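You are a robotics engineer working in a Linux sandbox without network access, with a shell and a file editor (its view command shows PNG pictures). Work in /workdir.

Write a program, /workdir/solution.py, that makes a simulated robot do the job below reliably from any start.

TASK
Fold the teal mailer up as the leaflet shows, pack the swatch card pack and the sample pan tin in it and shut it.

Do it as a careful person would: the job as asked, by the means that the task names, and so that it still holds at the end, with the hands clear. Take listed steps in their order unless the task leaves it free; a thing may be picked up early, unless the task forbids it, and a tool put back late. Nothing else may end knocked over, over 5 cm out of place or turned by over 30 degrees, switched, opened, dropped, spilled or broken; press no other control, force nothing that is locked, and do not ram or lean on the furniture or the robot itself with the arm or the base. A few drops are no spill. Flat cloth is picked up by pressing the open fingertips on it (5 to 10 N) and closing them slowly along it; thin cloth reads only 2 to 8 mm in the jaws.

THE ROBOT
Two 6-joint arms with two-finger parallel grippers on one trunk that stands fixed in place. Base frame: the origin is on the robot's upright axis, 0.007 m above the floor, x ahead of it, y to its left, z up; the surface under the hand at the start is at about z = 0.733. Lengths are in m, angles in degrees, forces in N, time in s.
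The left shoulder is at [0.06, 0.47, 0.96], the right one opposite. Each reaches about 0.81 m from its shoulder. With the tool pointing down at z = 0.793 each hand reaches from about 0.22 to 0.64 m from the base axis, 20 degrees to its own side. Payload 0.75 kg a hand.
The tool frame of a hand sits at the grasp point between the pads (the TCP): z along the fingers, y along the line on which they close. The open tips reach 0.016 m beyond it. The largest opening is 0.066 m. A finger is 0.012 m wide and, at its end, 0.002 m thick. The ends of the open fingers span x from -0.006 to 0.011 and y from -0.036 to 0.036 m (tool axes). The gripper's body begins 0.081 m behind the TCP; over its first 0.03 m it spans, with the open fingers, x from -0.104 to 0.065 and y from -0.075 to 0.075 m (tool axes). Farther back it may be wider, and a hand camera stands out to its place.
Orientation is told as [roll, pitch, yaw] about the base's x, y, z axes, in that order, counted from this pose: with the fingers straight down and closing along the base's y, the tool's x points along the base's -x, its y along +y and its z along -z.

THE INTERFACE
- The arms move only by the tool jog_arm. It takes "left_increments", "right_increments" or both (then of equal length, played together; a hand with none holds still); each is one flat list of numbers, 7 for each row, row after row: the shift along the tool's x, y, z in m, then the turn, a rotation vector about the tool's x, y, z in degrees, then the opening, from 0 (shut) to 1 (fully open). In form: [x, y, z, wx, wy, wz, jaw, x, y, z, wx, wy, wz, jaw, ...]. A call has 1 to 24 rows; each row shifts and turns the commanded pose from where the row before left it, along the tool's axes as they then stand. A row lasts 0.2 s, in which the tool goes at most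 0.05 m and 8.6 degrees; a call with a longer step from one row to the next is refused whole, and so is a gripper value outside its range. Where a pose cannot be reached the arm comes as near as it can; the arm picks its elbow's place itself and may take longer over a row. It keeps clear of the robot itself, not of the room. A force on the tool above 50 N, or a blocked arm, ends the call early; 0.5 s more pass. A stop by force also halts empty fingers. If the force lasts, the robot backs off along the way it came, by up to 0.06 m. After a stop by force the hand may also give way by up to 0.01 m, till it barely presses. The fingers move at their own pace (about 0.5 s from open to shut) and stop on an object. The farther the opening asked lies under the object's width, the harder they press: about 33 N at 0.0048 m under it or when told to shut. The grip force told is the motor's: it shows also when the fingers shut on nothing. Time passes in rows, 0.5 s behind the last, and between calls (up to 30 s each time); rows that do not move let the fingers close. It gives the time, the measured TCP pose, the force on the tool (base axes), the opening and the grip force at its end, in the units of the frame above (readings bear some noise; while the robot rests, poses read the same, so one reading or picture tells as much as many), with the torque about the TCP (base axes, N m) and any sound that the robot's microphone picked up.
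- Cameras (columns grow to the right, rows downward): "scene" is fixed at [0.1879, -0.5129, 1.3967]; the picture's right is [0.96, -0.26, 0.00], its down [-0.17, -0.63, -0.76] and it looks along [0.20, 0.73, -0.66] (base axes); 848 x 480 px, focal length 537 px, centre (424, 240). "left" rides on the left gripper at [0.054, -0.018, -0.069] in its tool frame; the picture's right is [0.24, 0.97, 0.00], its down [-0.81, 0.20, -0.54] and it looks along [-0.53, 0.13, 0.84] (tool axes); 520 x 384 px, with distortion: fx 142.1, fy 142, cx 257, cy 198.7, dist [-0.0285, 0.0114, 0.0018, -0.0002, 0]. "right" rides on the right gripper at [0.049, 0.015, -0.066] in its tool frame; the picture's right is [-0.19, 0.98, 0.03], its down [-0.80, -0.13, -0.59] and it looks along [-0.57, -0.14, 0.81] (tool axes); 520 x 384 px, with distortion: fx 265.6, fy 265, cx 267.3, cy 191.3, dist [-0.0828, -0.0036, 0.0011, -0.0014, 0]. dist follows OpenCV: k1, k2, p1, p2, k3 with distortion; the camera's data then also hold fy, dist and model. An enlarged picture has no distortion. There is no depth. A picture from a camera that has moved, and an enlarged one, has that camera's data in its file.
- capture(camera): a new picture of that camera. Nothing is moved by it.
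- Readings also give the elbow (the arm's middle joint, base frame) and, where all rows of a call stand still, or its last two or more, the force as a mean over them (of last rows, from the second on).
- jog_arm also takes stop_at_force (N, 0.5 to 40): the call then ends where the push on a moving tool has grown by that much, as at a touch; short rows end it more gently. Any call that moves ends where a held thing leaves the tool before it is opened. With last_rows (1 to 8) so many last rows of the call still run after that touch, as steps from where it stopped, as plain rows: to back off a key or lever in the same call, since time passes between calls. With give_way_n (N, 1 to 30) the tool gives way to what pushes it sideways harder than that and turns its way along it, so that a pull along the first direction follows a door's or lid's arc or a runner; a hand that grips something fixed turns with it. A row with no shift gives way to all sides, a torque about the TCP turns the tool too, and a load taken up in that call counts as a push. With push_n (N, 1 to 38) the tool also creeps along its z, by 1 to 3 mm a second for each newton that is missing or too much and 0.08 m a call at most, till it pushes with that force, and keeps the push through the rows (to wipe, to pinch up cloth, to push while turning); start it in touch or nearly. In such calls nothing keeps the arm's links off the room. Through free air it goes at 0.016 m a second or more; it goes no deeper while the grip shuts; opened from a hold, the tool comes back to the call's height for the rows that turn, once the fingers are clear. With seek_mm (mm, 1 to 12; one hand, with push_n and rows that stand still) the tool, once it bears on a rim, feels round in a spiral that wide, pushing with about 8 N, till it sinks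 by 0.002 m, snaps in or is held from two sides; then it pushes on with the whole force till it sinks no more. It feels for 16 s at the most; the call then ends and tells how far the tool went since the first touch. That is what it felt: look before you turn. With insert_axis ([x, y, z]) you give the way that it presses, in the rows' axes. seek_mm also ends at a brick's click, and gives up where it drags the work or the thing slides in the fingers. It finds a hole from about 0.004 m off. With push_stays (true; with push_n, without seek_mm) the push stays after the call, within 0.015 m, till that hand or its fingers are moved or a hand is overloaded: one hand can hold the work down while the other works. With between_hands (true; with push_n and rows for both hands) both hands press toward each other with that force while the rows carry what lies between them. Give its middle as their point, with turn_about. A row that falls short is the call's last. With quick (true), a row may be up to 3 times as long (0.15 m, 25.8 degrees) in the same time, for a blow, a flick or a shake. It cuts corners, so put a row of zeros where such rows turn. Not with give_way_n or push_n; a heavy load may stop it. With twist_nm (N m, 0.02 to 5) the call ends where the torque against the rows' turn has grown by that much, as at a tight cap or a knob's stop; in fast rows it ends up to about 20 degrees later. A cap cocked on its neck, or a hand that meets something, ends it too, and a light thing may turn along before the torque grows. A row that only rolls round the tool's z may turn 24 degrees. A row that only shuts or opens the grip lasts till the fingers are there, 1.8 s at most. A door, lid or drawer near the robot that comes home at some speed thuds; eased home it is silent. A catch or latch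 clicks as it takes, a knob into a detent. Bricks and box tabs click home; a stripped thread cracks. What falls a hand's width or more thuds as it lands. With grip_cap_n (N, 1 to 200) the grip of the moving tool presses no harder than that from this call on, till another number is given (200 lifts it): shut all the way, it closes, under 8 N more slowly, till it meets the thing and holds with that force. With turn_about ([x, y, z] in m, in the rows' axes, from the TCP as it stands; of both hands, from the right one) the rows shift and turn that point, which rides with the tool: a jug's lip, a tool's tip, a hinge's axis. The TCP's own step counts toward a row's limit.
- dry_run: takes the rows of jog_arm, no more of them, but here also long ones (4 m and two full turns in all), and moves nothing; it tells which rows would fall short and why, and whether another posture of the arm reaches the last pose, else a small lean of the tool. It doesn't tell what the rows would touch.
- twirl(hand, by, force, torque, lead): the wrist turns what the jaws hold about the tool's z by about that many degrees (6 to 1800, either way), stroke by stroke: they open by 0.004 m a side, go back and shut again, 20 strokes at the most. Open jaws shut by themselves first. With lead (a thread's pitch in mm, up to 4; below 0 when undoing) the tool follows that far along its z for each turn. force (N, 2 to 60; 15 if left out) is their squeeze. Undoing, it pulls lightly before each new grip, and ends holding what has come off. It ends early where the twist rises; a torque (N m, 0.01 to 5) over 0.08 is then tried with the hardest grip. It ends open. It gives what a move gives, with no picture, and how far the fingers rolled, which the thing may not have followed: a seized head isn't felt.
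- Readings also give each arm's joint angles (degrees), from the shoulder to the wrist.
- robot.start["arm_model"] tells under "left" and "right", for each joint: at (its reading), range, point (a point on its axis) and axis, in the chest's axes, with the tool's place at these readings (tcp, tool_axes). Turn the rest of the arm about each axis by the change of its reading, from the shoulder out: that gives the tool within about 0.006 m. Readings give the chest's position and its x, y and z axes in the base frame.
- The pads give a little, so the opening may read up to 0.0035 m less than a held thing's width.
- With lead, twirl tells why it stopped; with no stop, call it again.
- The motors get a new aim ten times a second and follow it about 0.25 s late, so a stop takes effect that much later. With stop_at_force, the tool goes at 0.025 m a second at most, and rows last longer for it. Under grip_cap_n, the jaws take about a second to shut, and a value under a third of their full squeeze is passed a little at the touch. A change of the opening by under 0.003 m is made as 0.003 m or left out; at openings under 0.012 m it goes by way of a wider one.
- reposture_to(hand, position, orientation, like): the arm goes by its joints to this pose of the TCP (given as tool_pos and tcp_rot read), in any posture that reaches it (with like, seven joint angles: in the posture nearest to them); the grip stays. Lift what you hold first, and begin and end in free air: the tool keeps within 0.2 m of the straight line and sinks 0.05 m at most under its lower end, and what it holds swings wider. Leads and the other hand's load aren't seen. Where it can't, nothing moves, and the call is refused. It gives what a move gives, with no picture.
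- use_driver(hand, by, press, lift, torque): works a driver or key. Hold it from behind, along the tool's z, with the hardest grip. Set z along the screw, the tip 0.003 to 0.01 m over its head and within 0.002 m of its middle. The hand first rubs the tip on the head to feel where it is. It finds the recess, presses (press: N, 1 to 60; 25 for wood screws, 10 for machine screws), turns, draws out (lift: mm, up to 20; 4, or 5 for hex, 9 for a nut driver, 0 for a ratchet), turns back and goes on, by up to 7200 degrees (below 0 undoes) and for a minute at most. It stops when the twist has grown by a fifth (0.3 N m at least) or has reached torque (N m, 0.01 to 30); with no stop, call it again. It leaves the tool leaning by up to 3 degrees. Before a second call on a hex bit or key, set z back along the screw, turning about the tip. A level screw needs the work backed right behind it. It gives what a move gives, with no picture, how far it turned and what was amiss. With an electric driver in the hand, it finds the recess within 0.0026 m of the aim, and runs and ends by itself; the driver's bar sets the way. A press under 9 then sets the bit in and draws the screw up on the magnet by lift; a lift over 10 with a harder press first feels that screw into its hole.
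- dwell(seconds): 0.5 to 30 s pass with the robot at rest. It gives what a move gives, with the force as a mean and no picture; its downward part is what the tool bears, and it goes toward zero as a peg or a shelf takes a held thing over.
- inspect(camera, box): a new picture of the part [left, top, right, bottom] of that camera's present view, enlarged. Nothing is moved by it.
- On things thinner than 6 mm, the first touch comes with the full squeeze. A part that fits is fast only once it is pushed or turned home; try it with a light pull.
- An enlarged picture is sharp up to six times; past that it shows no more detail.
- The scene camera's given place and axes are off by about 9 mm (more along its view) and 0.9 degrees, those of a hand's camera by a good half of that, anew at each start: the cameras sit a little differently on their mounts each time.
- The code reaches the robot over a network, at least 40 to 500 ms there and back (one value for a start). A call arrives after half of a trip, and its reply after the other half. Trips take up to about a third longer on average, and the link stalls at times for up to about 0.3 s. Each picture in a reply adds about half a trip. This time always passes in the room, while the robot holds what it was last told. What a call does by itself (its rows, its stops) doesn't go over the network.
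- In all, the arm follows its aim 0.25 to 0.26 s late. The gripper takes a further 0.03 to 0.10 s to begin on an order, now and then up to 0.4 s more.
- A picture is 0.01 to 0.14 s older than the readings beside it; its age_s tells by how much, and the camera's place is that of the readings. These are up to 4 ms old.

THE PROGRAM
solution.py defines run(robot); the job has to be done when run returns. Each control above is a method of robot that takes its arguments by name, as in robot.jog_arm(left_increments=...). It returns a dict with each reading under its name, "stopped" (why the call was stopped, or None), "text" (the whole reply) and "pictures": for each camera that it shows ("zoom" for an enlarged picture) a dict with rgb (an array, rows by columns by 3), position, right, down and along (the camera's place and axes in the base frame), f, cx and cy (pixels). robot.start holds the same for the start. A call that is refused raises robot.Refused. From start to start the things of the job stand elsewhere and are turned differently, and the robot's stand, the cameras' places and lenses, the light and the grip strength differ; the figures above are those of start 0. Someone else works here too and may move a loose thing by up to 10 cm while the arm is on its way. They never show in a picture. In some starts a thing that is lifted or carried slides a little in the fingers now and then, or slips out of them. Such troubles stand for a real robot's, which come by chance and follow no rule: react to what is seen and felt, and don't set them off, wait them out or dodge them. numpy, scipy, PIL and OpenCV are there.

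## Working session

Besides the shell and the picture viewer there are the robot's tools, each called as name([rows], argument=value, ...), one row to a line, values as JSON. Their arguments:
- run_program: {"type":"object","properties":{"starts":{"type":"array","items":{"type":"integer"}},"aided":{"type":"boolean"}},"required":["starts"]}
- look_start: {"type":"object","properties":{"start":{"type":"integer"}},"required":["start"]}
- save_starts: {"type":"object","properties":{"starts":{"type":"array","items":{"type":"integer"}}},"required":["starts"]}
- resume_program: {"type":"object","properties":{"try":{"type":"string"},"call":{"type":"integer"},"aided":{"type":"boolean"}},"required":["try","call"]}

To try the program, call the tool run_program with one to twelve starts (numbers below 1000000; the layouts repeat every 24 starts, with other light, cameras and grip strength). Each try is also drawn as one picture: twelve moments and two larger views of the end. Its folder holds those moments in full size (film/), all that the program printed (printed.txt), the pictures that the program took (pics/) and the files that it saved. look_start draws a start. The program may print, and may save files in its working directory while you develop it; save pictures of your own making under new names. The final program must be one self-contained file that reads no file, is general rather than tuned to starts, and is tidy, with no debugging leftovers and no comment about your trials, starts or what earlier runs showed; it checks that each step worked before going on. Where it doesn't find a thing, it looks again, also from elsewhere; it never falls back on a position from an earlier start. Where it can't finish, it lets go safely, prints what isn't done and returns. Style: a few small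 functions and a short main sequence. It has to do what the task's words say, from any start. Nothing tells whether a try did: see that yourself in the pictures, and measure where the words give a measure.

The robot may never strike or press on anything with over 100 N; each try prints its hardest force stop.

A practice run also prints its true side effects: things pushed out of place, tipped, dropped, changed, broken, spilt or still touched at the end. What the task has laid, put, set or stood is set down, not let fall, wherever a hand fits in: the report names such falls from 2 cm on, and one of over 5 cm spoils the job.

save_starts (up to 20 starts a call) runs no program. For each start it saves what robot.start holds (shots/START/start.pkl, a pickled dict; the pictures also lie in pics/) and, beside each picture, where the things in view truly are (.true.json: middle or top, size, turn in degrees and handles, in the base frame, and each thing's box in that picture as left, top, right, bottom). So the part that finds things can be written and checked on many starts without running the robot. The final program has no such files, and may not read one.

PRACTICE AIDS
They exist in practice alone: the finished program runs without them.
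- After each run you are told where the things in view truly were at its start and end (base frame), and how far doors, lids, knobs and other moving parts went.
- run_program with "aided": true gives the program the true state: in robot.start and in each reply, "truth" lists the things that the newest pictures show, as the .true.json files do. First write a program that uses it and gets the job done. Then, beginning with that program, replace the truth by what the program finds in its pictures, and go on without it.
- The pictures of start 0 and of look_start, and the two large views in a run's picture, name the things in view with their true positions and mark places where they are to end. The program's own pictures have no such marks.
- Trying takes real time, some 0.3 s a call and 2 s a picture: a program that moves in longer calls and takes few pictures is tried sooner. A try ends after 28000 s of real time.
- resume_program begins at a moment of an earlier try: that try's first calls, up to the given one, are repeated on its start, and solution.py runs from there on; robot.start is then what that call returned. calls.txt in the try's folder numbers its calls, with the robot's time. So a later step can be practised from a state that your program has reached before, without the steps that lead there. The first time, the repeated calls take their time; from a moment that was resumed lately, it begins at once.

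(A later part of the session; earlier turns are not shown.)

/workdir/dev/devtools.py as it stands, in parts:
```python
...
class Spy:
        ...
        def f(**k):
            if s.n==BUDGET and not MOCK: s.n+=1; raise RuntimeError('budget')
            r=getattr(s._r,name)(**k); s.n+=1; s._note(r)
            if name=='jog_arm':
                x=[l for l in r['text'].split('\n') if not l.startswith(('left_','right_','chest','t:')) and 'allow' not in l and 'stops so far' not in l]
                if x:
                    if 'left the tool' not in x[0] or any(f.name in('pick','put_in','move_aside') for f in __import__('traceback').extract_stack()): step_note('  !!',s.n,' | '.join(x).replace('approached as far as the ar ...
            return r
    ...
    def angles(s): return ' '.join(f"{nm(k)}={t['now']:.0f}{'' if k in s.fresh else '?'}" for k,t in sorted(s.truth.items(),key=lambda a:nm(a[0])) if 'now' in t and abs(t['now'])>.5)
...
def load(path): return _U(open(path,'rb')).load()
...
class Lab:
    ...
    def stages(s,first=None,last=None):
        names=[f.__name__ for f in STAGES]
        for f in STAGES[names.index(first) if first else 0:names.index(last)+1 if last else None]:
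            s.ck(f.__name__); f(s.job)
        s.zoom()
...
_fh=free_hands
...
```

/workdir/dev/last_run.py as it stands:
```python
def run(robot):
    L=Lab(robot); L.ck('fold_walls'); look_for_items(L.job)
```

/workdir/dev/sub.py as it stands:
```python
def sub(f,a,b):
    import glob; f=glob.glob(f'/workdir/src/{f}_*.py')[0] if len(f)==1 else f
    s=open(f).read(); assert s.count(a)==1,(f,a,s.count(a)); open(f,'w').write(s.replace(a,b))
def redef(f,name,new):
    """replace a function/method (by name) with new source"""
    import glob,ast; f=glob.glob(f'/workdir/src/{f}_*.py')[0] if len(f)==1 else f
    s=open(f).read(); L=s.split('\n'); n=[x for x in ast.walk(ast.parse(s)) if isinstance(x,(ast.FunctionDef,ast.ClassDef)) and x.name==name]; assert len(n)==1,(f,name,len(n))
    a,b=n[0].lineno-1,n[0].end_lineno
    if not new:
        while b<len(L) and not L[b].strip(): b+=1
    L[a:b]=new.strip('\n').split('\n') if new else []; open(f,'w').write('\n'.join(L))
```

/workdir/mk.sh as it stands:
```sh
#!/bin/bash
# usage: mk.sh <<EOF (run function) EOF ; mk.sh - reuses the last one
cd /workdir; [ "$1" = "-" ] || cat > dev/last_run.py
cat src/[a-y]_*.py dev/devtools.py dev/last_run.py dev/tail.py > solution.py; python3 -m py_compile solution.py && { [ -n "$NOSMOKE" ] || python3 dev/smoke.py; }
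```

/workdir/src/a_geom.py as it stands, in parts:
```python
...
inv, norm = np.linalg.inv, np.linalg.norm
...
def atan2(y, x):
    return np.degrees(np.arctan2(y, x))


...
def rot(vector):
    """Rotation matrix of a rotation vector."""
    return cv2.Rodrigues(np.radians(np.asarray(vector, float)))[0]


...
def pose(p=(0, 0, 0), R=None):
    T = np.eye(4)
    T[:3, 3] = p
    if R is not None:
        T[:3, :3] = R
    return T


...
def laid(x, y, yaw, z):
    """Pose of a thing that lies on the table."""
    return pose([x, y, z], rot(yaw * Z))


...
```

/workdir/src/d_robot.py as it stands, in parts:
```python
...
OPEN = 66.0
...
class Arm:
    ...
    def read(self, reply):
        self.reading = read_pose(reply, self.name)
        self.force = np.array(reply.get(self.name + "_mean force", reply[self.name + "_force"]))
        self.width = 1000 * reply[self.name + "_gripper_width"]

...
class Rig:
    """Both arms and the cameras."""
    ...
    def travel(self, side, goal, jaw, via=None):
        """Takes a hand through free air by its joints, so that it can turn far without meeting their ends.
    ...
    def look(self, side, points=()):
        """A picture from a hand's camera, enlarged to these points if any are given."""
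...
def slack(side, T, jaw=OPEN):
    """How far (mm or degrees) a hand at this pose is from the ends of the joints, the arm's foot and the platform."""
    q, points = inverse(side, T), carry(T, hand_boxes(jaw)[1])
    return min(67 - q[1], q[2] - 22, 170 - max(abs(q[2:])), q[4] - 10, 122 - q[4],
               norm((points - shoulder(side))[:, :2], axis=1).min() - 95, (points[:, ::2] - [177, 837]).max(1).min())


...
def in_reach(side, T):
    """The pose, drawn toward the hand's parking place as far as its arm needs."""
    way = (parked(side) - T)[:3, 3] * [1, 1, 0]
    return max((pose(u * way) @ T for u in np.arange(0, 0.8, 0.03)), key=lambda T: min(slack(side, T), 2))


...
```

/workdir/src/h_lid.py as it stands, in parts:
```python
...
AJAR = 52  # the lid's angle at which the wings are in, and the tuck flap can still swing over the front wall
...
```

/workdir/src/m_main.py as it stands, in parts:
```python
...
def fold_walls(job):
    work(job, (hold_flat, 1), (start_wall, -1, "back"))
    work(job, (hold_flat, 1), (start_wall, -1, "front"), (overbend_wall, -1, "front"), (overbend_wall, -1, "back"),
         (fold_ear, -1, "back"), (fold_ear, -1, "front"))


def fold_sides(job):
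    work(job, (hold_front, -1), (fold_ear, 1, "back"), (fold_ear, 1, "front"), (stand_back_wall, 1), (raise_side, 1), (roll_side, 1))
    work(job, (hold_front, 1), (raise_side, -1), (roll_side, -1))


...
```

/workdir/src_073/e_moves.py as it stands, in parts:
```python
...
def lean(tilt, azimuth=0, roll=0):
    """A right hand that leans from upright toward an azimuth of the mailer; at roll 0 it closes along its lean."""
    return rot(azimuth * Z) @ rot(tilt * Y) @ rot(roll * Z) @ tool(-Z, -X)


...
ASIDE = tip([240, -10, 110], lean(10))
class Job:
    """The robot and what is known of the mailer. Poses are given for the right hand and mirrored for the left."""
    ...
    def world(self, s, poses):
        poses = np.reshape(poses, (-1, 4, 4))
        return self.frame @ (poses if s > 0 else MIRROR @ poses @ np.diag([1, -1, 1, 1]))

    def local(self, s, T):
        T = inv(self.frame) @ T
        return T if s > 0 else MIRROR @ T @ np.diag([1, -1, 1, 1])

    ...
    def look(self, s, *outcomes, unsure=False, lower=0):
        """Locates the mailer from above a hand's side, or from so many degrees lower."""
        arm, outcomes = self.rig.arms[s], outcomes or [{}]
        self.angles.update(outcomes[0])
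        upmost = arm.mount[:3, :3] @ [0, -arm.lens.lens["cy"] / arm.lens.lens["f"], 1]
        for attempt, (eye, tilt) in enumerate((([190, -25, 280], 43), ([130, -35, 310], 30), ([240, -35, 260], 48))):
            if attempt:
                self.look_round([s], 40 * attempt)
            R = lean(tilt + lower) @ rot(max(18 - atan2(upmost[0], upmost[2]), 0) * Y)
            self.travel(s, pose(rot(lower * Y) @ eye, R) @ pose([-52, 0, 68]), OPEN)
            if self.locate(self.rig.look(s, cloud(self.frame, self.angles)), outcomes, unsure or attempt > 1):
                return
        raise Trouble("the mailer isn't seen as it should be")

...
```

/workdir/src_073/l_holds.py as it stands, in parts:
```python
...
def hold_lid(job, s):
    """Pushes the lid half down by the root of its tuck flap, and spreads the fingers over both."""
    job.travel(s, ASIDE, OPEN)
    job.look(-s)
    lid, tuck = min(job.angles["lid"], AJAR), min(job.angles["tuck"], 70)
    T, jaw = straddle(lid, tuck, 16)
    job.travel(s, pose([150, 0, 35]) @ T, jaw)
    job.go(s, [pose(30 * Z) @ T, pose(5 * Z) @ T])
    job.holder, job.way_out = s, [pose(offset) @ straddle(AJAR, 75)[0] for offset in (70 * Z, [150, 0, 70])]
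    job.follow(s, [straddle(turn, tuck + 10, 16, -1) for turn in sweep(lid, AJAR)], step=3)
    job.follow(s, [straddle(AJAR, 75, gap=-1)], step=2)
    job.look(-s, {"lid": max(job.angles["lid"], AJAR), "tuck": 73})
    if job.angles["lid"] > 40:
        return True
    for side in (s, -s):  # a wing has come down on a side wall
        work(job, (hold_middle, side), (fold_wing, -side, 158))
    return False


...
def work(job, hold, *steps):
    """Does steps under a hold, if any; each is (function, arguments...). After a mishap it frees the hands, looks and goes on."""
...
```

```bash
cd /workdir && cat dev/devtools.py dev/tail.py dev/at.py dev/calls.py dev/env.py | cut -c1-220; cat dev/t_hold.py dev/t_final2.py dev/audit.py | cut -c1-220; ls runs | tail -40; ls shots
```

```text
import pickle, os, time, json
np.set_printoptions(precision=1,suppress=True,linewidth=200)
SHORT={'front wall':'front','back wall':'back','lid':'lid','tuck flap':'tuck'}
for _n,_s in(('right',1),('left',-1)):
    for _a,_b in(('front ear','front ear'),('back ear','back ear'),('lid wing','wing'),('outer wall','outer'),('wall top','top'),('inner wall','inner')): SHORT[_n+' '+_a]=(_b,_s)
def nm(k): return k if isinstance(k,str) else ('R' if k[1]>0 else 'L')+{'front ear':'fe','back ear':'be'}.get(k[0],k[0][:3])
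class Spy:
    def __init__(s,robot):
        s._r=robot; s.start=robot.start; s.Refused=robot.Refused; s.truth={}; s.n=0; s.t=0; s.fresh=set(); s._note(robot.start)
    def _note(s,r):
        s.t=r.get('t',s.t)
        if r.get('truth'):
            s.fresh=set()
            for t in r['truth']:
                k=t['name'].replace('teal mailer ',''); k=SHORT.get(k,k); s.truth[k]=t; s.fresh.add(k)
    def __getattr__(s,name):
        def f(**k):
            if s.n==BUDGET and not MOCK: s.n+=1; raise RuntimeError('budget')
            r=getattr(s._r,name)(**k); s.n+=1; s._note(r)
            if name=='jog_arm':
                x=[l for l in r['text'].split('\n') if not l.startswith(('left_','right_','chest','t:')) and 'allow' not in l and 'stops so far' not in l]
                if x:
                    if 'left the tool' not in x[0] or any(f.name in('pick','put_in','move_aside') for f in __import__('traceback').extract_stack()): step_note('  !!',s.n,' | '.join(x).replace('approached as far as the ar
            return r
        return f
    def angles(s): return ' '.join(f"{nm(k)}={t['now']:.0f}{'' if k in s.fresh else '?'}" for k,t in sorted(s.truth.items(),key=lambda a:nm(a[0])) if 'now' in t and abs(t['now'])>.5)
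    def changes(s):
        old=s.__dict__.setdefault('shown',{}); out=[]
        for k,t in sorted(s.truth.items(),key=lambda a:nm(a[0])):
            if 'now' in t and abs(t['now']-old.get(k,0))>1.2: old[k]=t['now']; out.append(f"{nm(k)}={t['now']:.0f}")
        return ' '.join(out)
    def box(s):
        t=s.truth['teal mailer']; return pose(1000*np.array(t['centre'])-1.5*Z,rot(t['yaw']*Z))
class _P(pickle.Pickler):
    def persistent_id(s,o): return o.__name__ if isinstance(o,type) and globals().get(o.__name__) is o and o.__module__==__name__ else None
class _U(pickle.Unpickler):
    def persistent_load(s,n): return globals()[n]
def dump(o,path):
    with open(path,'wb') as f: _P(f).dump(o)
def load(path): return _U(open(path,'rb')).load()
def checkpoint(name,spy,rig,**kw):
    rig.move({s:a.aim for s,a in rig.arms.items()})
    r=rig.robot; rig.robot=None
    dump((rig,spy.n,spy.truth,kw),name+'.ck'); rig.robot=r
    step_note('CK',name,spy.n,f't{spy.t:.0f}')
def restore(path,spy):
    rig,spy.n,truth,kw=load('/workdir/runs/'+path+'.ck'); rig.robot=spy; spy.truth={**truth,**spy.truth}
    if type(spy._r).__name__=='Mock': spy._r.mock(rig)
    st=spy.start; first=pickle.load(open('/workdir/shots/%s/start.pkl'%path.split('/')[0].split('start')[1],'rb')); spy.start=first
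    new=Rig(spy); spy.start=st
    for a,b in((rig,new),(rig.arms[1],new.arms[1]),(rig.arms[-1],new.arms[-1])):
        for k,v in b.__dict__.items(): a.__dict__.setdefault(k,v)
    return rig,kw
VERBOSE=False; BUDGET=1150
class Lab:
    def __init__(s,robot,ck=None):
        global TRACE
        s.spy=Spy(robot); s.state=None; s.t0=time.time()
        if ck: s.rig,kw=restore(ck,s.spy); s.__dict__.update(kw)
        else: s.rig=Rig(s.spy); s.B=survey(s.rig)
        s.aided=bool(s.spy.truth)
        if not hasattr(s,'T2W'): s.T2W=s.B@inv(s.spy.box()) if s.aided else None
        s.job=Job(s.rig,s.B); s.job.__dict__.update(s.state or {}); TRACE=s
    def true(s):
        if MOCK or not s.aided: return s.job.frame,dict(s.job.angles)
        return s.T2W@s.spy.box(),{**s.job.angles,**{k:t['now'] for k,t in s.spy.truth.items() if 'now' in t}}
    def item(s,name):
        t=s.spy.truth[name]; l,w,h=1000*np.array(t['size']); return s.T2W@pose(1000*np.array(t['centre'])-h/2*Z,rot((t['yaw']-90)*Z)),(w,l,h)
    def sync(s):
        B,A=s.true(); B[2,3]=s.job.frame[2,3]; s.job.frame=B; s.job.angles=A
    def zoom(s,p=(0,20,50),size=330):
        v=View(s.spy.start['pictures']['scene']) if 'scene' in s.spy.start.get('pictures',{}) else s.rig.look_from_scene()
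        v.pose=v.told@nudge(s.rig.scene_error); P=carry(s.job.frame,[p]); uv=v.project(P)[0][0]; r=size/2*537/norm(P[0]-v.pose[:3,3])
        s.spy.inspect(camera='scene',box=[int(x) for x in(*np.maximum(uv-[r*1.33,r],0),*np.minimum(uv+[r*1.33,r],v.size))])
    def ck(s,name): checkpoint(name,s.spy,s.rig,B=s.job.frame,T2W=s.T2W,state={k:v for k,v in s.job.__dict__.items() if k!='rig'})
    def stages(s,first=None,last=None):
        names=[f.__name__ for f in STAGES]
        for f in STAGES[names.index(first) if first else 0:names.index(last)+1 if last else None]:
            s.ck(f.__name__); f(s.job)
        s.zoom()
TRACE=None; TIP={1:(2.6,0,16),-1:(2.6,0,16)}
_play=Rig.play
def who(n=1):
    import traceback
    return [f'{f.name}:{f.lineno}' for f in traceback.extract_stack() if callable(globals().get(f.name)) and f.name[0]!='_' and f.name not in('who','insist','holding')][-n]
def _traced(rig,paths,**o):
    L=TRACE
    if L: before=L.true(); hands={h:(a.aim,a.jaw) for h,a in rig.arms.items()}
    ok=None
    try: _play(rig,paths,**o)
    except Trouble as e: ok=e
    if L:
        pickle.dump((f'{L.spy.n} {who()}',paths,hands,before,L.true()),open('moves.pkl','ab'))
        B=L.job.frame; D=inv(B)@L.true()[0]; i=lambda v:' '.join(f'{x:.0f}' for x in v); out=f'{L.spy.n}'
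        w=who().split(':')[0]
        if w!=L.__dict__.get('last'): out+=' ['+w+']'; L.last=w
        for h in paths:
            a=rig.arms[h]; f=lambda T:carry(inv(B)@T,TIP[h])
            out+=f" {'RL'[h<0]}({i(f(a.aim))}) e({i(f(a.now())-f(a.aim))}) F({i(a.force@B[:3,:3])}) w{a.width:.0f}"
        if L.aided: out+=f" box({i(D[:3,3])} y{rotvec(D[:3,:3])[2]:.0f} t{L.spy.truth['teal mailer']['tilt']}) "+L.spy.changes()
        print(re.sub(r'-0([ )])',r'0\1',out),*re.findall(r'heard: \w+',rig.reply['text']),file=open('log.txt','a'))
    if ok: raise ok
_fit=fit_mailer; FITS=[]
def fit_mailer(view,frame,angles,doubts):
    if MOCK: return frame,angles,1
    r=_fit(view,frame,angles,doubts)
    if TRACE: FITS.append((*r,frame,dict(angles),doubts))
    return r
_loc=Job.locate
def _locate(job,view,*a,**k):
    L=TRACE; FITS.clear(); ok=_loc(job,view,*a,**k)
    if FITS:
        F,A,q,frame,angles,doubts=max(FITS,key=lambda r:r[2])
        B,T=L.true(); D=place_of(inv(B)@F)
        pickle.dump(dict(n=L.spy.n,views=[(view.lens,view.pose,view.side)],prior=(frame,dict(angles)),loose=doubts,true=(B,T),hands={h:(a.now(),a.width) for h,a in L.rig.arms.items()}),open('looks.pkl','ab'))
        old=L.__dict__.setdefault('told',{}); out=[]
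        for k in A:
            if abs(T[k]-old.get(k,0))>2.5 or abs(A[k]-T[k])>4 and k in doubts: out.append(f'{nm(k)}={T[k]:.0f}'+f'({A[k]-T[k]:+.0f})'*int(abs(A[k]-T[k])>2.5)); old[k]=T[k]
        step_note(L.spy.n,who(2).split(':')[0],'RL'[view.side<0],'q'+'/'.join(f'{100*r[2]:.0f}' for r in FITS),*(['d',D.round().astype(int)] if abs(D).max()>1.5 else []),*out)
    return ok
Job.locate=_locate
_ov=Rig.overview
def _overview(rig,table,sides,offset):
    V=_ov(rig,table,sides,offset); L=TRACE
    if L and not MOCK:
        pickle.dump(dict(n=L.spy.n,views=[(v.lens,v.pose,v.side) for v in V],frame=L.job.frame,angles=dict(L.job.angles),true=L.true(),items=[L.item(n) for n in('swatch card pack','sample pan tin') if n in L.spy.truth]),
    return V
Rig.overview=_overview
_lr=Job.look_round
def _look_round(job,*a,**k):
    V=_lr(job,*a,**k); L=TRACE; i=lambda T:place_of(T).round().astype(int)
    if L: step_note(L.spy.n,who(2).split(':')[0],'round',i(job.frame),'err',i(inv(L.true()[0])@job.frame),*[f'{i(t.pose)}{100*t.match:.0f}' for t in job.items])
    return V
Job.look_round=_look_round
_fh=free_hands
def free_hands(job):
    step_note(TRACE.spy.n,'free_hands',LAST[0]); _fh(job)
LAST=['']
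def _ti(s,m): LAST[0]=str(m)[:60]+' @'+' '.join(who(k) for k in(2,1)); Exception.__init__(s,m)
Trouble.__init__=_ti
def step_note(*a):
    t=re.sub(r'\[ ','[',re.sub(' +',' ',' '.join(map(str,a)))); print(t,file=open('steps.txt','a')); note(t)
Rig.play=_traced
def note(*a): print('#',*a,file=open('log.txt','a'))
MOCK=False

_run=run
def run(robot):
    try: _run(robot); step_note('END',TRACE.spy.n,f't{TRACE.spy.t:.0f} real{time.time()-TRACE.t0:.0f}')
    except Exception as e:
        import traceback; step_note('TROUBLE',type(e).__name__,str(e)[:90],*[f'{f.name}:{f.lineno}' for f in traceback.extract_tb(e.__traceback__)[2:9]])
        if MOCK: raise
        if TRACE: TRACE.zoom()
import cv2,glob,sys,numpy as np
# at.py RUN START call call ... : the pictures taken at those calls
d=f'runs/{sys.argv[1]}_start{sys.argv[2]}'
calls=[int(l.split()[0]) for l in open(d+'/calls.txt') if l.split()[3] in('capture','inspect')]
pics=sorted(glob.glob(d+'/pics/*.png'),key=lambda p:int(p.split('/')[-1].split('_')[0]))[-len(calls):]
ims=[]
for n in map(int,sys.argv[3:]):
    im=cv2.resize(cv2.imread(pics[calls.index(n)]),(400,290)); cv2.putText(im,str(n),(5,283),0,.6,(255,255,255),2); ims.append(im)
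ims+=[0*ims[0]]*(-len(ims)%4)
cv2.imwrite('/tmp/at.png',np.vstack([np.hstack(ims[i:i+4]) for i in range(0,len(ims),4)]))
import sys,itertools
L=[l.split() for l in open(f'runs/{sys.argv[1]}_start{sys.argv[2]}/calls.txt')]
out=''
for k,g in itertools.groupby(L,key=lambda l:l[3]):
    g=list(g); out+={'jog_arm':f'{len(g)}','capture':'c'*len(g),'inspect':f'I@{g[0][0]} ','dwell':'w'}[k]
print(out.replace('c1cc1cc1cc','R'))
import glob
for _f in sorted(glob.glob('/workdir/src/[a-y]_*.py'))+['/workdir/dev/devtools.py','/workdir/dev/coll.py']: exec(compile(open(_f).read(),_f,'exec'))
B0=pose([385,0,742],rot(-90*Z))
def at(p,R,tip=(2.6,0,16),B=B0): return B@pose(p,R)@pose(-np.array(tip,float))
exec(open('/workdir/dev/env.py').read())
def js(s,T):
    q=inverse(s,T); P=carry(T,hand_boxes(56)[1]); v=[70-q[1],q[2]-15,175-max(abs(q[2:])),126-q[4],q[4]-3,(P[:,::2]-[173,833]).max(1).min()]; k=int(np.argmin(v)); return v[k],'sewbBp'[k]
def at(angle, up,x=22,slant=38): return panel_poses({"front": angle})["front"] @ tip([x, -51.5 - up, CARD / 2], tool([-sin(slant), cos(slant), 0], Z))
P={'look':[pose([190,-25,280],lean(43))@pose([-52,0,68]),pose([130,-35,310],lean(30))@pose([-52,0,68]),pose([240,-35,260],lean(48))@pose([-52,0,68])],'aside':[ASIDE],
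 'way':[pose(o)@at(88,77) for o in ([0,0,0],[45,-18,12],[115,-20,25])],'hold':[at(88,42)],'mid':[pose(o)@at(76,77,10,8) for o in ([0,0,-40],[45,-18,12],[115,-20,25])],'flat':[tip([128,0,CARD],lean(42,0,90))]}
for c in [(385,0,-90),(451,3,-117),(427,-45,-118),(415,0,-105),(400,0,-100),(360,0,-75),(340,0,-62),(485,0,-90),(385,100,-90),(385,-100,-90),(300,0,-90),(455,70,-90)]:
    job=Job(None,laid(*c,738))
    print(c,*['RL'[s<0]+':'+' '.join('%s %.0f%s'%(k,*min(js(s,T) for T in job.world(s,v))) for k,v in P.items() if min(js(s,T) for T in job.world(s,v))[0]<3) for s in(1,-1)],sep=' | ')
exec(open('/workdir/dev/env.py').read())
for d,r in pickle.load(open('dev/final.pkl','rb')):
    lens,P,side=r['views'][0]; v=View(lens); v.pose=P; F,A=r['prior']; D={**r['loose'],'lid':4,'tuck':4}
    a=_fit(v,F,{**A,'lid':91,'tuck':88},D); b=_fit(v,F,{**A,'lid':65,'tuck':75},{**D,'lid':20,'tuck':20})
    print(d[5:],*['q%.2f lid %.0f tuck %.0f |'%(x[2],x[1]['lid'],x[1]['tuck']) for x in(a,b)])
# worst clearances of each call of a traced run (or of the smoke run: argument 's')
import sys; exec(open('/workdir/dev/env.py').read())
d='/tmp/smoke' if sys.argv[1:2]==['s'] else sys.argv[1] if sys.argv[1:] else sorted(glob.glob('/workdir/runs/*'))[-1]
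f=open(d+'/moves.pkl','rb'); last=None
while True:
    try: n,paths,hands,(B1,A1),(B2,A2)=pickle.load(f)
    except EOFError: break
    N=max(map(len,paths.values()))
    for h,p in paths.items():
        c={}
        for k in list(range(N-1,-1,-4)):
            u=(k+1)/N; get=lambda h:paths[h][min(k,len(paths[h])-1)] if h in paths else hands[h]
            for key,v in clearances(h,*get(h),blend(B1,B2,u),{a:round(A1.get(a,0)*(1-u)+u*A2[a]) for a in A2},get(-h)).items():
                if not(key[0] in('f+','f-') and key[1]!='other' and v>-3): c[key]=min(v,c.get(key,99))
        w=worst(c,3,7); names=''.join(x for x in w if x.isalpha())
        if w and names!=last: print(n,'RL'[h<0],w)
        last=names
073_start17
073_start4
073_start5
075_start139
076_start139
077_start139
078_start120020
078_start12012
078_start1202
078_start240021
078_start24014
078_start241
078_start3006
078_start480023
078_start48016
078_start4807
078_start7209
078_start96018
080_start48016
080_start4807
081_start4807
082_start4807
083_start48016
084_start48016
085_start48016
086_start48016
087_start48016
088_start12008
088_start14410
088_start16811
088_start19213
088_start21615
088_start2400
088_start24017
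088_start26419
088_start28822
088_start4803
088_start7204
088_start9605
089_start2400
0
1
10
11
12
13
139
14
15
16
17
18
19
2
20
21
22
23
24
25
26
27
29
3
31
33
34
35
37
39
4
40
41
42
43
44
46
48
48016
4807
5
50
53
6
61
63
64
66
68
7
74
8
9
96018
```

```bash
cd /workdir && python - <<'E'
exec(open('dev/sub.py').read())
sub('m','''(overbend_wall, -1, "front"), (overbend_wall, -1, "back"),
         (fold_ear, -1, "back"), (fold_ear, -1, "front"))''','''(overbend_wall, -1, "front"), (overbend_wall, -1, "back"))''')
sub('m','''def fold_sides(job):
''','''def fold_sides(job):
    work(job, (hold_front, 1), (fold_ear, -1, "back"), (fold_ear, -1, "front"))
''')
sub('l','''    job.look(-s, {"lid": max(job.angles["lid"], AJAR), "tuck": 73})
''','''    if lid < AJAR:
        job.look(-s, {"lid": AJAR, "tuck": 73})
''')
sub('e','''            self.travel(s, pose(rot(lower * Y) @ eye, R) @ pose([-52, 0, 68]), OPEN)
''','''            T = self.world(s, pose(rot(lower * Y) @ eye, R) @ pose([-52, 0, 68]))[0]
            self.travel(s, self.local(s, in_reach(s, T)), OPEN)
''')
E
cat > dev/t_look.py <<'E'
exec(open('/workdir/dev/env.py').read())
st=pickle.load(open('shots/0/start.pkl','rb'))
class R: start=st
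rig=Rig(R)
for c in [(385,0,-90),(378,-20,-91),(388,8,-89),(398,20,-90),(315,0,-90),(300,-20,-90),(451,3,-117),(427,-45,-118),(340,0,-62)]:
    job=Job(rig,laid(*c,738)); o=[]
    for s in(1,-1):
        arm=rig.arms[s]; upmost = arm.mount[:3, :3] @ [0, -arm.lens.lens["cy"] / arm.lens.lens["f"], 1]
        for lower in (0,28)[:1+(s>0)]:
          for eye,tilt in (([190, -25, 280], 43), ([130, -35, 310], 30), ([240, -35, 260], 48)):
            Rr = lean(tilt + lower) @ rot(max(18 - atan2(upmost[0], upmost[2]), 0) * Y)
            T=job.world(s, pose(rot(lower * Y) @ eye, Rr) @ pose([-52, 0, 68]))[0]; U=in_reach(s,T)
            o.append('%s%.0f>%.0f(%.0f)'%('RL'[s<0],slack(s,T),slack(s,U),norm((U-T)[:3,3])))
        o.append('aside%.0f'%slack(s,job.world(s,ASIDE)[0]))
    print(c,*o)
E
python dev/t_look.py; ls runs/088_start14410/pics | tail -70 | head -12; python dev/calls.py 088 14410
```

```text
(385, 0, -90) R45>45(0) R42>42(0) R49>49(0) R33>33(0) R43>43(0) R26>26(0) aside39 L43>43(0) L50>50(0) L44>44(0) aside39
(378, -20, -91) R49>49(0) R46>46(0) R50>50(0) R34>34(0) R46>46(0) R27>27(0) aside38 L43>43(0) L48>48(0) L43>43(0) aside40
(388, 8, -89) R43>43(0) R40>40(0) R47>47(0) R31>31(0) R42>42(0) R25>25(0) aside40 L43>43(0) L50>50(0) L44>44(0) aside39
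(398, 20, -90) R42>42(0) R37>37(0) R45>45(0) R31>31(0) R41>41(0) R25>25(0) aside41 L46>46(0) L50>50(0) L47>47(0) aside40
(315, 0, -90) R56>56(0) R52>52(0) R52>52(0) R40>40(0) R46>46(0) R31>31(0) aside34 L37>37(0) L44>44(0) L39>39(0) aside34
(300, -20, -90) R55>55(0) R53>53(0) R47>47(0) R40>40(0) R41>41(0) R32>32(0) aside33 L34>34(0) L43>43(0) L36>36(0) aside34
(451, 3, -117) R37>37(0) R46>46(0) R35>35(0) R34>34(0) R37>37(0) R29>29(0) aside33 L-11>6(11) L-11>12(23) L6>6(0) aside20
(427, -45, -118) R38>38(0) R47>47(0) R37>37(0) R26>26(0) R32>32(0) R22>22(0) aside30 L-11>13(24) L-11>2(25) L7>7(0) aside19
(340, 0, -62) R23>23(0) R22>22(0) R22>22(0) R10>10(0) R22>22(0) R4>4(0) aside39 L9>9(0) L32>32(0) L1>3(14) aside17
883_left.json
883_left.png
885_right.json
885_right.png
886_left.json
886_left.png
890_zoom.json
890_zoom.png
892_scene.json
892_scene.png
894_left.json
894_left.png
3c1c2c3c1c1c4c1c2c2c1c1c1c2R4c10R2c14R3c12R3c11cR5R10I@178 9w2I@191 7w6I@206 7R10I@234 12w3I@251 7w5I@265 10w8I@285 8w7I@302 4w4I@312 4w4I@322 6I@329 10I@340 4w4I@350 4w4I@360 9I@370 10w6w4I@393 7w35I@437 7I@445 6I@452 9I@462 10w6w4I@485 6w21I@514 8I@523 7R3I@544 3c20R3I@582 3c18R3I@618 11I@630 7w5I@644 7w3I@656 6I@663 10I@674 7w4I@687 7I@695 7I@703 10w5w2I@723 5I@729 6I@736 1c1c1c1c3I@748 1c1c1c1c3I@760 9R3I@783 1c1c1c1c3I@795 1c1c1c1c3I@807 6R3I@827 1c1c1c1c3I@839 1c1c1c1c3I@851 6R3I@871 1c1c1c1c3I@883 1c1c1c1c3I@895 2I@898 6I@905 1w5w2I@916 5
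```

```bash
cd /workdir && ./mk.sh <<'E'
def run(robot):
    L=Lab(robot); L.stages(); _fh(L.job)
E
cat runs/088_start14410/pics/7[12]*_zoom.json | head -c 900; ls runs/088_start14410/pics | grep zoom | tr '\n' ' '; ls runs/088_start14410
```

```text
smoke ok 565
{"position": [0.3588, -0.1829, 1.0216], "right": [0.2205, 0.752, 0.6213], "down": [0.859, -0.4513, 0.2414], "along": [0.4619, 0.4804, -0.7455], "f": 451.5, "cx": 265.7, "cy": 358.8, "age_s": 0.107}{"position": [0.3601, -0.1833, 1.0206], "right": [0.2147, 0.7532, 0.6217], "down": [0.8622, -0.4452, 0.2417], "along": [0.4588, 0.4842, -0.745], "f": 449.5, "cx": 264.4, "cy": 354.4, "age_s": 0.109}211_zoom.json 211_zoom.png 225_zoom.json 225_zoom.png 242_zoom.json 242_zoom.png 272_zoom.json 272_zoom.png 291_zoom.json 291_zoom.png 306_zoom.json 306_zoom.png 328_zoom.json 328_zoom.png 347_zoom.json 347_zoom.png 358_zoom.json 358_zoom.png 369_zoom.json 369_zoom.png 376_zoom.json 376_zoom.png 388_zoom.json 388_zoom.png 399_zoom.json 399_zoom.png 410_zoom.json 410_zoom.png 420_zoom.json 420_zoom.png 445_zoom.json 445_zoom.png 491_zoom.json 491_zoom.png 499_zoom.json 499_zoom.png 506_zoom.json 506_zoom.png 517_zoom.json 517_zoom.png 541_zoom.json 541_zoom.png 571_zoom.json 571_zoom.png 580_zoom.json 580_zoom.png 602_zoom.json 602_zoom.png 641_zoom.json 641_zoom.png 677_zoom.json 677_zoom.png 689_zoom.json 689_zoom.png 704_zoom.json 704_zoom.png 716_zoom.json 716_zoom.png 723_zoom.json 723_zoom.png 735_zoom.json 735_zoom.png 748_zoom.json 748_zoom.png 756_zoom.json 756_zoom.png 765_zoom.json 765_zoom.png 786_zoom.json 786_zoom.png 792_zoom.json 792_zoom.png 799_zoom.json 799_zoom.png 811_zoom.json 811_zoom.png 823_zoom.json 823_zoom.png 846_zoom.json 846_zoom.png 858_zoom.json 858_zoom.png 870_zoom.json 870_zoom.png 890_zoom.json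 890_zoom.png 902_zoom.json 902_zoom.png 914_zoom.json 914_zoom.png 934_zoom.json 934_zoom.png 946_zoom.json 946_zoom.png 958_zoom.json 958_zoom.png 961_zoom.json 961_zoom.png 968_zoom.json 968_zoom.png 979_zoom.json 979_zoom.png calls.txt
film
film.png
pics
printed.txt
solution.py
```

run_program(starts=[12008,26419,14410,2400], aided=true)

```text
start 12008: the program ran to its end; ended at 2413 s after 830 calls; force stops 0; side effects: none; picture: runs/090_start12008/film.png
truly, at the start (base frame, m): teal mailer middle [0.336, 0.084, 0.737], turned -64.0 degrees; swatch card pack middle [0.517, -0.28, 0.744], turned 97.0 degrees; teal mailer inside top [0.34, 0.086, 0.739], turned -64.0 degrees; sample pan tin middle [0.351, 0.351, 0.745], turned 108.0 degrees; teal mailer left lid wing middle [0.438, 0.238, 0.737], turned to 0.0 degrees (shut 90.0, open 0.0); teal mailer left back ear middle [0.362, 0.211, 0.737], turned to 0.0 degrees (shut 90.0, open 0.0); teal mailer lid middle [0.479, 0.155, 0.737], turned to -0.0 degrees (shut 90.0, open 0.0); teal mailer tuck flap middle [0.546, 0.188, 0.737], turned to -0.0 degrees (shut 90.0, open 0.0); teal mailer back wall middle [0.408, 0.12, 0.737], turned to -0.0 degrees (shut 90.0, open 0.0); teal mailer left outer wall middle [0.286, 0.185, 0.737], turned to -0.0 degrees (shut 90.0, open 0.0); teal mailer left wall top middle [0.272, 0.214, 0.737], turned to -0.0 degrees (shut 90.0, open 0.0); teal mailer left inner wall middle [0.258, 0.242, 0.737], turned to -0.0 degrees (shut 90.0, open 0.0); teal mailer right front ear middle [0.311, -0.043, 0.737], turned to -0.0 degrees (shut 90.0, open 0.0); teal mailer right lid wing middle [0.52, 0.071, 0.737], turned to 0.0 degrees (shut 90.0, open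 0.0); teal mailer front wall middle [0.264, 0.048, 0.737], turned to 0.0 degrees (shut 90.0, open 0.0); teal mailer right outer wall middle [0.386, -0.017, 0.737], turned to -0.0 degrees (shut 90.0, open 0.0)
truly, at the end (base frame, m): teal mailer middle [0.384, 0.016, 0.737], turned -85.0 degrees; teal mailer inside top [0.388, 0.016, 0.739], turned -85.0 degrees; sample pan tin middle [0.397, -0.025, 0.748], turned 13.0 degrees; teal mailer left wall top middle [0.377, 0.096, 0.796], turned to 89.8 degrees (shut 90.0, open 0.0); teal mailer left outer wall middle [0.377, 0.099, 0.767], turned to 89.5 degrees (shut 90.0, open 0.0); teal mailer left inner wall middle [0.377, 0.092, 0.767], turned to 89.5 degrees (shut 90.0, open 0.0); teal mailer right wall top middle [0.391, -0.064, 0.795], turned to 91.3 degrees (shut 90.0, open 0.0); teal mailer right front ear middle [0.362, -0.067, 0.765], turned to 89.4 degrees (shut 90.0, open 0.0); teal mailer right outer wall middle [0.392, -0.067, 0.767], turned to 89.5 degrees (shut 90.0, open 0.0); teal mailer right inner wall middle [0.391, -0.06, 0.767], turned to 88.0 degrees (shut 90.0, open 0.0); teal mailer right lid wing middle [0.392, -0.056, 0.772], turned to 88.9 degrees (shut 90.0, open 0.0)
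truly, parts that move: teal mailer left lid wing turns from 90 (shut) to 0 (open) degrees: 0 at the start, 0 to 149.9 on the way, 88.9 at the end; teal mailer left back ear turns from 90 (shut) to 0 (open) degrees: 0 at the start, -16.1 to 133.4 on the way, 89.4 at the end; teal mailer lid turns from 90 (shut) to 0 (open) degrees: -0 at the start, -2.2 to 91.5 on the way, 91.5 at the end; teal mailer tuck flap turns from 90 (shut) to 0 (open) degrees: -0 at the start, -0 to 112 on the way, 88 at the end; teal mailer back wall turns from 90 (shut) to 0 (open) degrees: -0 at the start, -0.1 to 91.3 on the way, 91.2 at the end; teal mailer left outer wall turns from 90 (shut) to 0 (open) degrees: -0 at the start, -0.1 to 90.5 on the way, 89.5 at the end; teal mailer left wall top turns from 90 (shut) to 0 (open) degrees: -0 at the start, -0 to 98.8 on the way, 89.8 at the end; teal mailer left inner wall turns from 90 (shut) to 0 (open) degrees: -0 at the start, -0.1 to 110.5 on the way, 89.5 at the end

start 26419: the program ran to its end; ended at 2580 s after 768 calls; force stops 0; side effects: none; picture: runs/090_start26419/film.png
truly, at the start (base frame, m): teal mailer middle [0.337, -0.177, 0.738], turned -93.0 degrees; swatch card pack middle [0.353, -0.456, 0.745], turned -44.0 degrees; teal mailer inside top [0.341, -0.177, 0.739], turned -93.0 degrees; sample pan tin middle [0.499, 0.104, 0.746], turned -135.0 degrees; teal mailer left wall top middle [0.343, -0.032, 0.738], turned to -0.0 degrees (shut 90.0, open 0.0); teal mailer left inner wall middle [0.345, -0.001, 0.738], turned to -0.0 degrees (shut 90.0, open 0.0); teal mailer left front ear middle [0.262, -0.071, 0.738], turned to -0.0 degrees (shut 90.0, open 0.0); teal mailer left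 outer wall middle [0.342, -0.065, 0.738], turned to -0.0 degrees (shut 90.0, open 0.0); teal mailer left back ear middle [0.42, -0.078, 0.738], turned to 0.0 degrees (shut 90.0, open 0.0); teal mailer front wall middle [0.257, -0.174, 0.738], turned to 0.0 degrees (shut 90.0, open 0.0); teal mailer back wall middle [0.418, -0.181, 0.738], turned to -0.0 degrees (shut 90.0, open 0.0); teal mailer left lid wing middle [0.501, -0.091, 0.738], turned to 0.0 degrees (shut 90.0, open 0.0); teal mailer right front ear middle [0.253, -0.276, 0.738], turned to -0.0 degrees (shut 90.0, open 0.0); teal mailer right inner wall middle [0.329, -0.353, 0.738], turned to -0.0 degrees (shut 90.0, open 0.0); teal mailer lid middle [0.496, -0.184, 0.738], turned to -0.0 degrees (shut 90.0, open 0.0); teal mailer right wall top middle [0.331, -0.322, 0.738], turned to -0.0 degrees (shut 90.0, open 0.0)
truly, at the end (base frame, m): teal mailer middle [0.384, 0.015, 0.738], turned -87.0 degrees; swatch card pack middle [0.391, 0.037, 0.748], turned -179.0 degrees; teal mailer inside top [0.388, 0.015, 0.739], turned -87.0 degrees; sample pan tin middle [0.393, -0.012, 0.749], turned -178.0 degrees; teal mailer left wall top middle [0.379, 0.095, 0.796], turned to 89.9 degrees (shut 90.0, open 0.0); teal mailer left outer wall middle [0.379, 0.098, 0.767], turned to 89.5 degrees (shut 90.0, open 0.0); teal mailer left lid wing middle [0.381, 0.087, 0.772], turned to 88.9 degrees (shut 90.0, open 0.0); teal mailer right wall top middle [0.389, -0.066, 0.796], turned to 89.6 degrees (shut 90.0, open 0.0); teal mailer right front ear middle [0.36, -0.067, 0.765], turned to 89.4 degrees (shut 90.0, open 0.0); teal mailer right outer wall middle [0.389, -0.069, 0.767], turned to 89.5 degrees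 (shut 90.0, open 0.0); teal mailer right inner wall middle [0.389, -0.062, 0.767], turned to 89.7 degrees (shut 90.0, open 0.0); teal mailer right lid wing middle [0.39, -0.058, 0.772], turned to 88.9 degrees (shut 90.0, open 0.0)
truly, parts that move: teal mailer left wall top turns from 90 (shut) to 0 (open) degrees: -0 at the start, -0 to 98.2 on the way, 89.9 at the end; teal mailer left inner wall turns from 90 (shut) to 0 (open) degrees: -0 at the start, -0 to 110.4 on the way, 89.3 at the end; teal mailer left front ear turns from 90 (shut) to 0 (open) degrees: -0 at the start, -15.3 to 147.5 on the way, 89.4 at the end; teal mailer left outer wall turns from 90 (shut) to 0 (open) degrees: -0 at the start, -0 to 90.5 on the way, 89.5 at the end; teal mailer left back ear turns from 90 (shut) to 0 (open) degrees: 0 at the start, -15.1 to 132.6 on the way, 89.4 at the end; teal mailer front wall turns from 90 (shut) to 0 (open) degrees: 0 at the start, 0 to 140.2 on the way, 89.3 at the end; teal mailer back wall turns from 90 (shut) to 0 (open) degrees: -0 at the start, -0.2 to 91.3 on the way, 91.1 at the end; teal mailer left lid wing turns from 90 (shut) to 0 (open) degrees: 0 at the start, 0 to 145.6 on the way, 88.9 at the end

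start 14410: the program ran to its end; ended at 3151 s after 986 calls; force stops 0; side effects: none; picture: runs/090_start14410/film.png
truly, at the start (base frame, m): teal mailer middle [0.31, -0.201, 0.735], turned -111.0 degrees; swatch card pack middle [0.302, -0.486, 0.742], turned -29.0 degrees; teal mailer inside top [0.314, -0.202, 0.736], turned -111.0 degrees; sample pan tin middle [0.345, 0.137, 0.743], turned 31.0 degrees; teal mailer left front ear middle [0.272, -0.077, 0.735], turned to -0.0 degrees (shut 90.0, open 0.0); teal mailer left wall top middle [0.361, -0.065, 0.735], turned to -0.0 degrees (shut 90.0, open 0.0); teal mailer left inner wall middle [0.373, -0.036, 0.735], turned to -0.0 degrees (shut 90.0, open 0.0); teal mailer left outer wall middle [0.35, -0.096, 0.735], turned to -0.0 degrees (shut 90.0, open 0.0); teal mailer right back ear middle [0.348, -0.325, 0.735], turned to 0.0 degrees (shut 90.0, open 0.0); teal mailer right lid wing middle [0.427, -0.344, 0.735], turned to 0.0 degrees (shut 90.0, open 0.0); teal mailer front wall middle [0.235, -0.173, 0.735], turned to 0.0 degrees (shut 90.0, open 0.0); teal mailer right wall top middle [0.259, -0.336, 0.735], turned to -0.0 degrees (shut 90.0, open 0.0); teal mailer right inner wall middle [0.248, -0.366, 0.735], turned to -0.0 degrees (shut 90.0, open 0.0); teal mailer right outer wall middle [0.271, -0.306, 0.735], turned to -0.0 degrees (shut 90.0, open 0.0); teal mailer left back ear middle [0.42, -0.133, 0.735], turned to 0.0 degrees (shut 90.0, open 0.0); teal mailer back wall middle [0.386, -0.229, 0.735], turned to -0.0 degrees (shut 90.0, open 0.0)
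truly, at the end (base frame, m): teal mailer middle [0.379, 0.013, 0.735], turned -84.0 degrees; teal mailer left wall top middle [0.37, 0.093, 0.793], turned to 91.2 degrees (shut 90.0, open 0.0); teal mailer left outer wall middle [0.37, 0.096, 0.764], turned to 89.5 degrees (shut 90.0, open 0.0); teal mailer left inner wall middle [0.371, 0.089, 0.765], turned to 88.1 degrees (shut 90.0, open 0.0); teal mailer left lid wing middle [0.372, 0.085, 0.77], turned to 88.9 degrees (shut 90.0, open 0.0); teal mailer right wall top middle [0.389, -0.067, 0.793], turned to 89.8 degrees (shut 90.0, open 0.0); teal mailer right front ear middle [0.359, -0.07, 0.763], turned to 89.4 degrees (shut 90.0, open 0.0); teal mailer right outer wall middle [0.389, -0.07, 0.764], turned to 89.5 degrees (shut 90.0, open 0.0); teal mailer right inner wall middle [0.388, -0.063, 0.765], turned to 89.5 degrees (shut 90.0, open 0.0); teal mailer right lid wing middle [0.389, -0.059, 0.77], turned to 89.0 degrees (shut 90.0, open 0.0); mailer leaflet middle [0.682, -0.282, 0.866], turned -99.0 degrees
truly, parts that move: teal mailer left front ear turns from 90 (shut) to 0 (open) degrees: -0 at the start, -19.9 to 146.7 on the way, 89.4 at the end; teal mailer left wall top turns from 90 (shut) to 0 (open) degrees: -0 at the start, -0 to 94.6 on the way, 91.2 at the end; teal mailer left inner wall turns from 90 (shut) to 0 (open) degrees: -0 at the start, -0.1 to 109.1 on the way, 88.1 at the end; teal mailer left outer wall turns from 90 (shut) to 0 (open) degrees: -0 at the start, -0 to 90.5 on the way, 89.5 at the end; teal mailer right back ear turns from 90 (shut) to 0 (open) degrees: 0 at the start, -20.6 to 140.2 on the way, 89.4 at the end; teal mailer right lid wing turns from 90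 (shut) to 0 (open) degrees: 0 at the start, 0 to 149.6 on the way, 89 at the end; teal mailer front wall turns from 90 (shut) to 0 (open) degrees: 0 at the start, 0 to 143.9 on the way, 89.3 at the end; teal mailer right wall top turns from 90 (shut) to 0 (open) degrees: -0 at the start, -0 to 90 on the way, 89.8 at the end

start 2400: the program ran to its end; ended at 2541 s after 823 calls; force stops 0; side effects: none; picture: runs/090_start2400/film.png
truly, at the start (base frame, m): teal mailer middle [0.358, 0.144, 0.734], turned -172.0 degrees; swatch card pack middle [0.449, -0.189, 0.741], turned 79.0 degrees; teal mailer inside top [0.359, 0.14, 0.736], turned -172.0 degrees; sample pan tin middle [0.442, 0.357, 0.742], turned 47.0 degrees; teal mailer front wall middle [0.348, 0.223, 0.734], turned to 0.0 degrees (shut 90.0, open 0.0); teal mailer left front ear middle [0.449, 0.236, 0.734], turned to -0.0 degrees (shut 90.0, open 0.0); teal mailer right lid wing middle [0.287, -0.027, 0.734], turned to 0.0 degrees (shut 90.0, open 0.0); teal mailer left outer wall middle [0.47, 0.159, 0.734], turned to -0.0 degrees (shut 90.0, open 0.0); teal mailer right front ear middle [0.246, 0.208, 0.734], turned to -0.0 degrees (shut 90.0, open 0.0); teal mailer right back ear middle [0.267, 0.052, 0.734], turned to 0.0 degrees (shut 90.0, open 0.0); teal mailer left wall top middle [0.502, 0.163, 0.734], turned to -0.0 degrees (shut 90.0, open 0.0); teal mailer lid middle [0.38, -0.015, 0.734], turned to -0.0 degrees (shut 90.0, open 0.0); teal mailer back wall middle [0.369, 0.064, 0.734], turned to -0.0 degrees (shut 90.0, open 0.0); teal mailer left inner wall middle [0.533, 0.167, 0.734], turned to -0.0 degrees (shut 90.0, open 0.0); teal mailer tuck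 flap middle [0.39, -0.089, 0.734], turned to -0.0 degrees (shut 90.0, open 0.0); teal mailer right outer wall middle [0.247, 0.129, 0.734], turned to -0.0 degrees (shut 90.0, open 0.0)
truly, at the end (base frame, m): teal mailer middle [0.377, 0.009, 0.734], turned -85.0 degrees; swatch card pack middle [0.38, 0.028, 0.744], turned 3.0 degrees; teal mailer inside top [0.381, 0.01, 0.736], turned -85.0 degrees; sample pan tin middle [0.39, -0.031, 0.745], turned -169.0 degrees; teal mailer left wall top middle [0.371, 0.089, 0.792], turned to 93.9 degrees (shut 90.0, open 0.0); teal mailer left outer wall middle [0.37, 0.092, 0.763], turned to 89.5 degrees (shut 90.0, open 0.0); teal mailer left lid wing middle [0.372, 0.081, 0.769], turned to 89.6 degrees (shut 90.0, open 0.0); teal mailer right wall top middle [0.384, -0.071, 0.792], turned to 90.5 degrees (shut 90.0, open 0.0); teal mailer right outer wall middle [0.384, -0.074, 0.763], turned to 89.5 degrees (shut 90.0, open 0.0); teal mailer right inner wall middle [0.384, -0.067, 0.764], turned to 88.8 degrees (shut 90.0, open 0.0); teal mailer right lid wing middle [0.385, -0.063, 0.769], turned to 89.1 degrees (shut 90.0, open 0.0)
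truly, parts that move: teal mailer front wall turns from 90 (shut) to 0 (open) degrees: 0 at the start, 0 to 141.3 on the way, 89.3 at the end; teal mailer left front ear turns from 90 (shut) to 0 (open) degrees: -0 at the start, -15 to 150.2 on the way, 89.4 at the end; teal mailer right lid wing turns from 90 (shut) to 0 (open) degrees: 0 at the start, -0.1 to 149.1 on the way, 89.1 at the end; teal mailer left outer wall turns from 90 (shut) to 0 (open) degrees: -0 at the start, -0 to 90.5 on the way, 89.5 at the end; teal mailer right front ear turns from 90 (shut) to 0 (open) degrees: -0 at the start, -14.6 to 145.8 on the way, 89.4 at the end; teal mailer right back ear turns from 90 (shut) to 0 (open) degrees: 0 at the start, -14.3 to 141.6 on the way, 89.4 at the end; teal mailer left wall top turns from 90 (shut) to 0 (open) degrees: -0 at the start, -0 to 98.9 on the way, 93.9 at the end; teal mailer lid turns from 90 (shut) to 0 (open) degrees: -0 at the start, -3 to 91.5 on the way, 91.5 at the end
```

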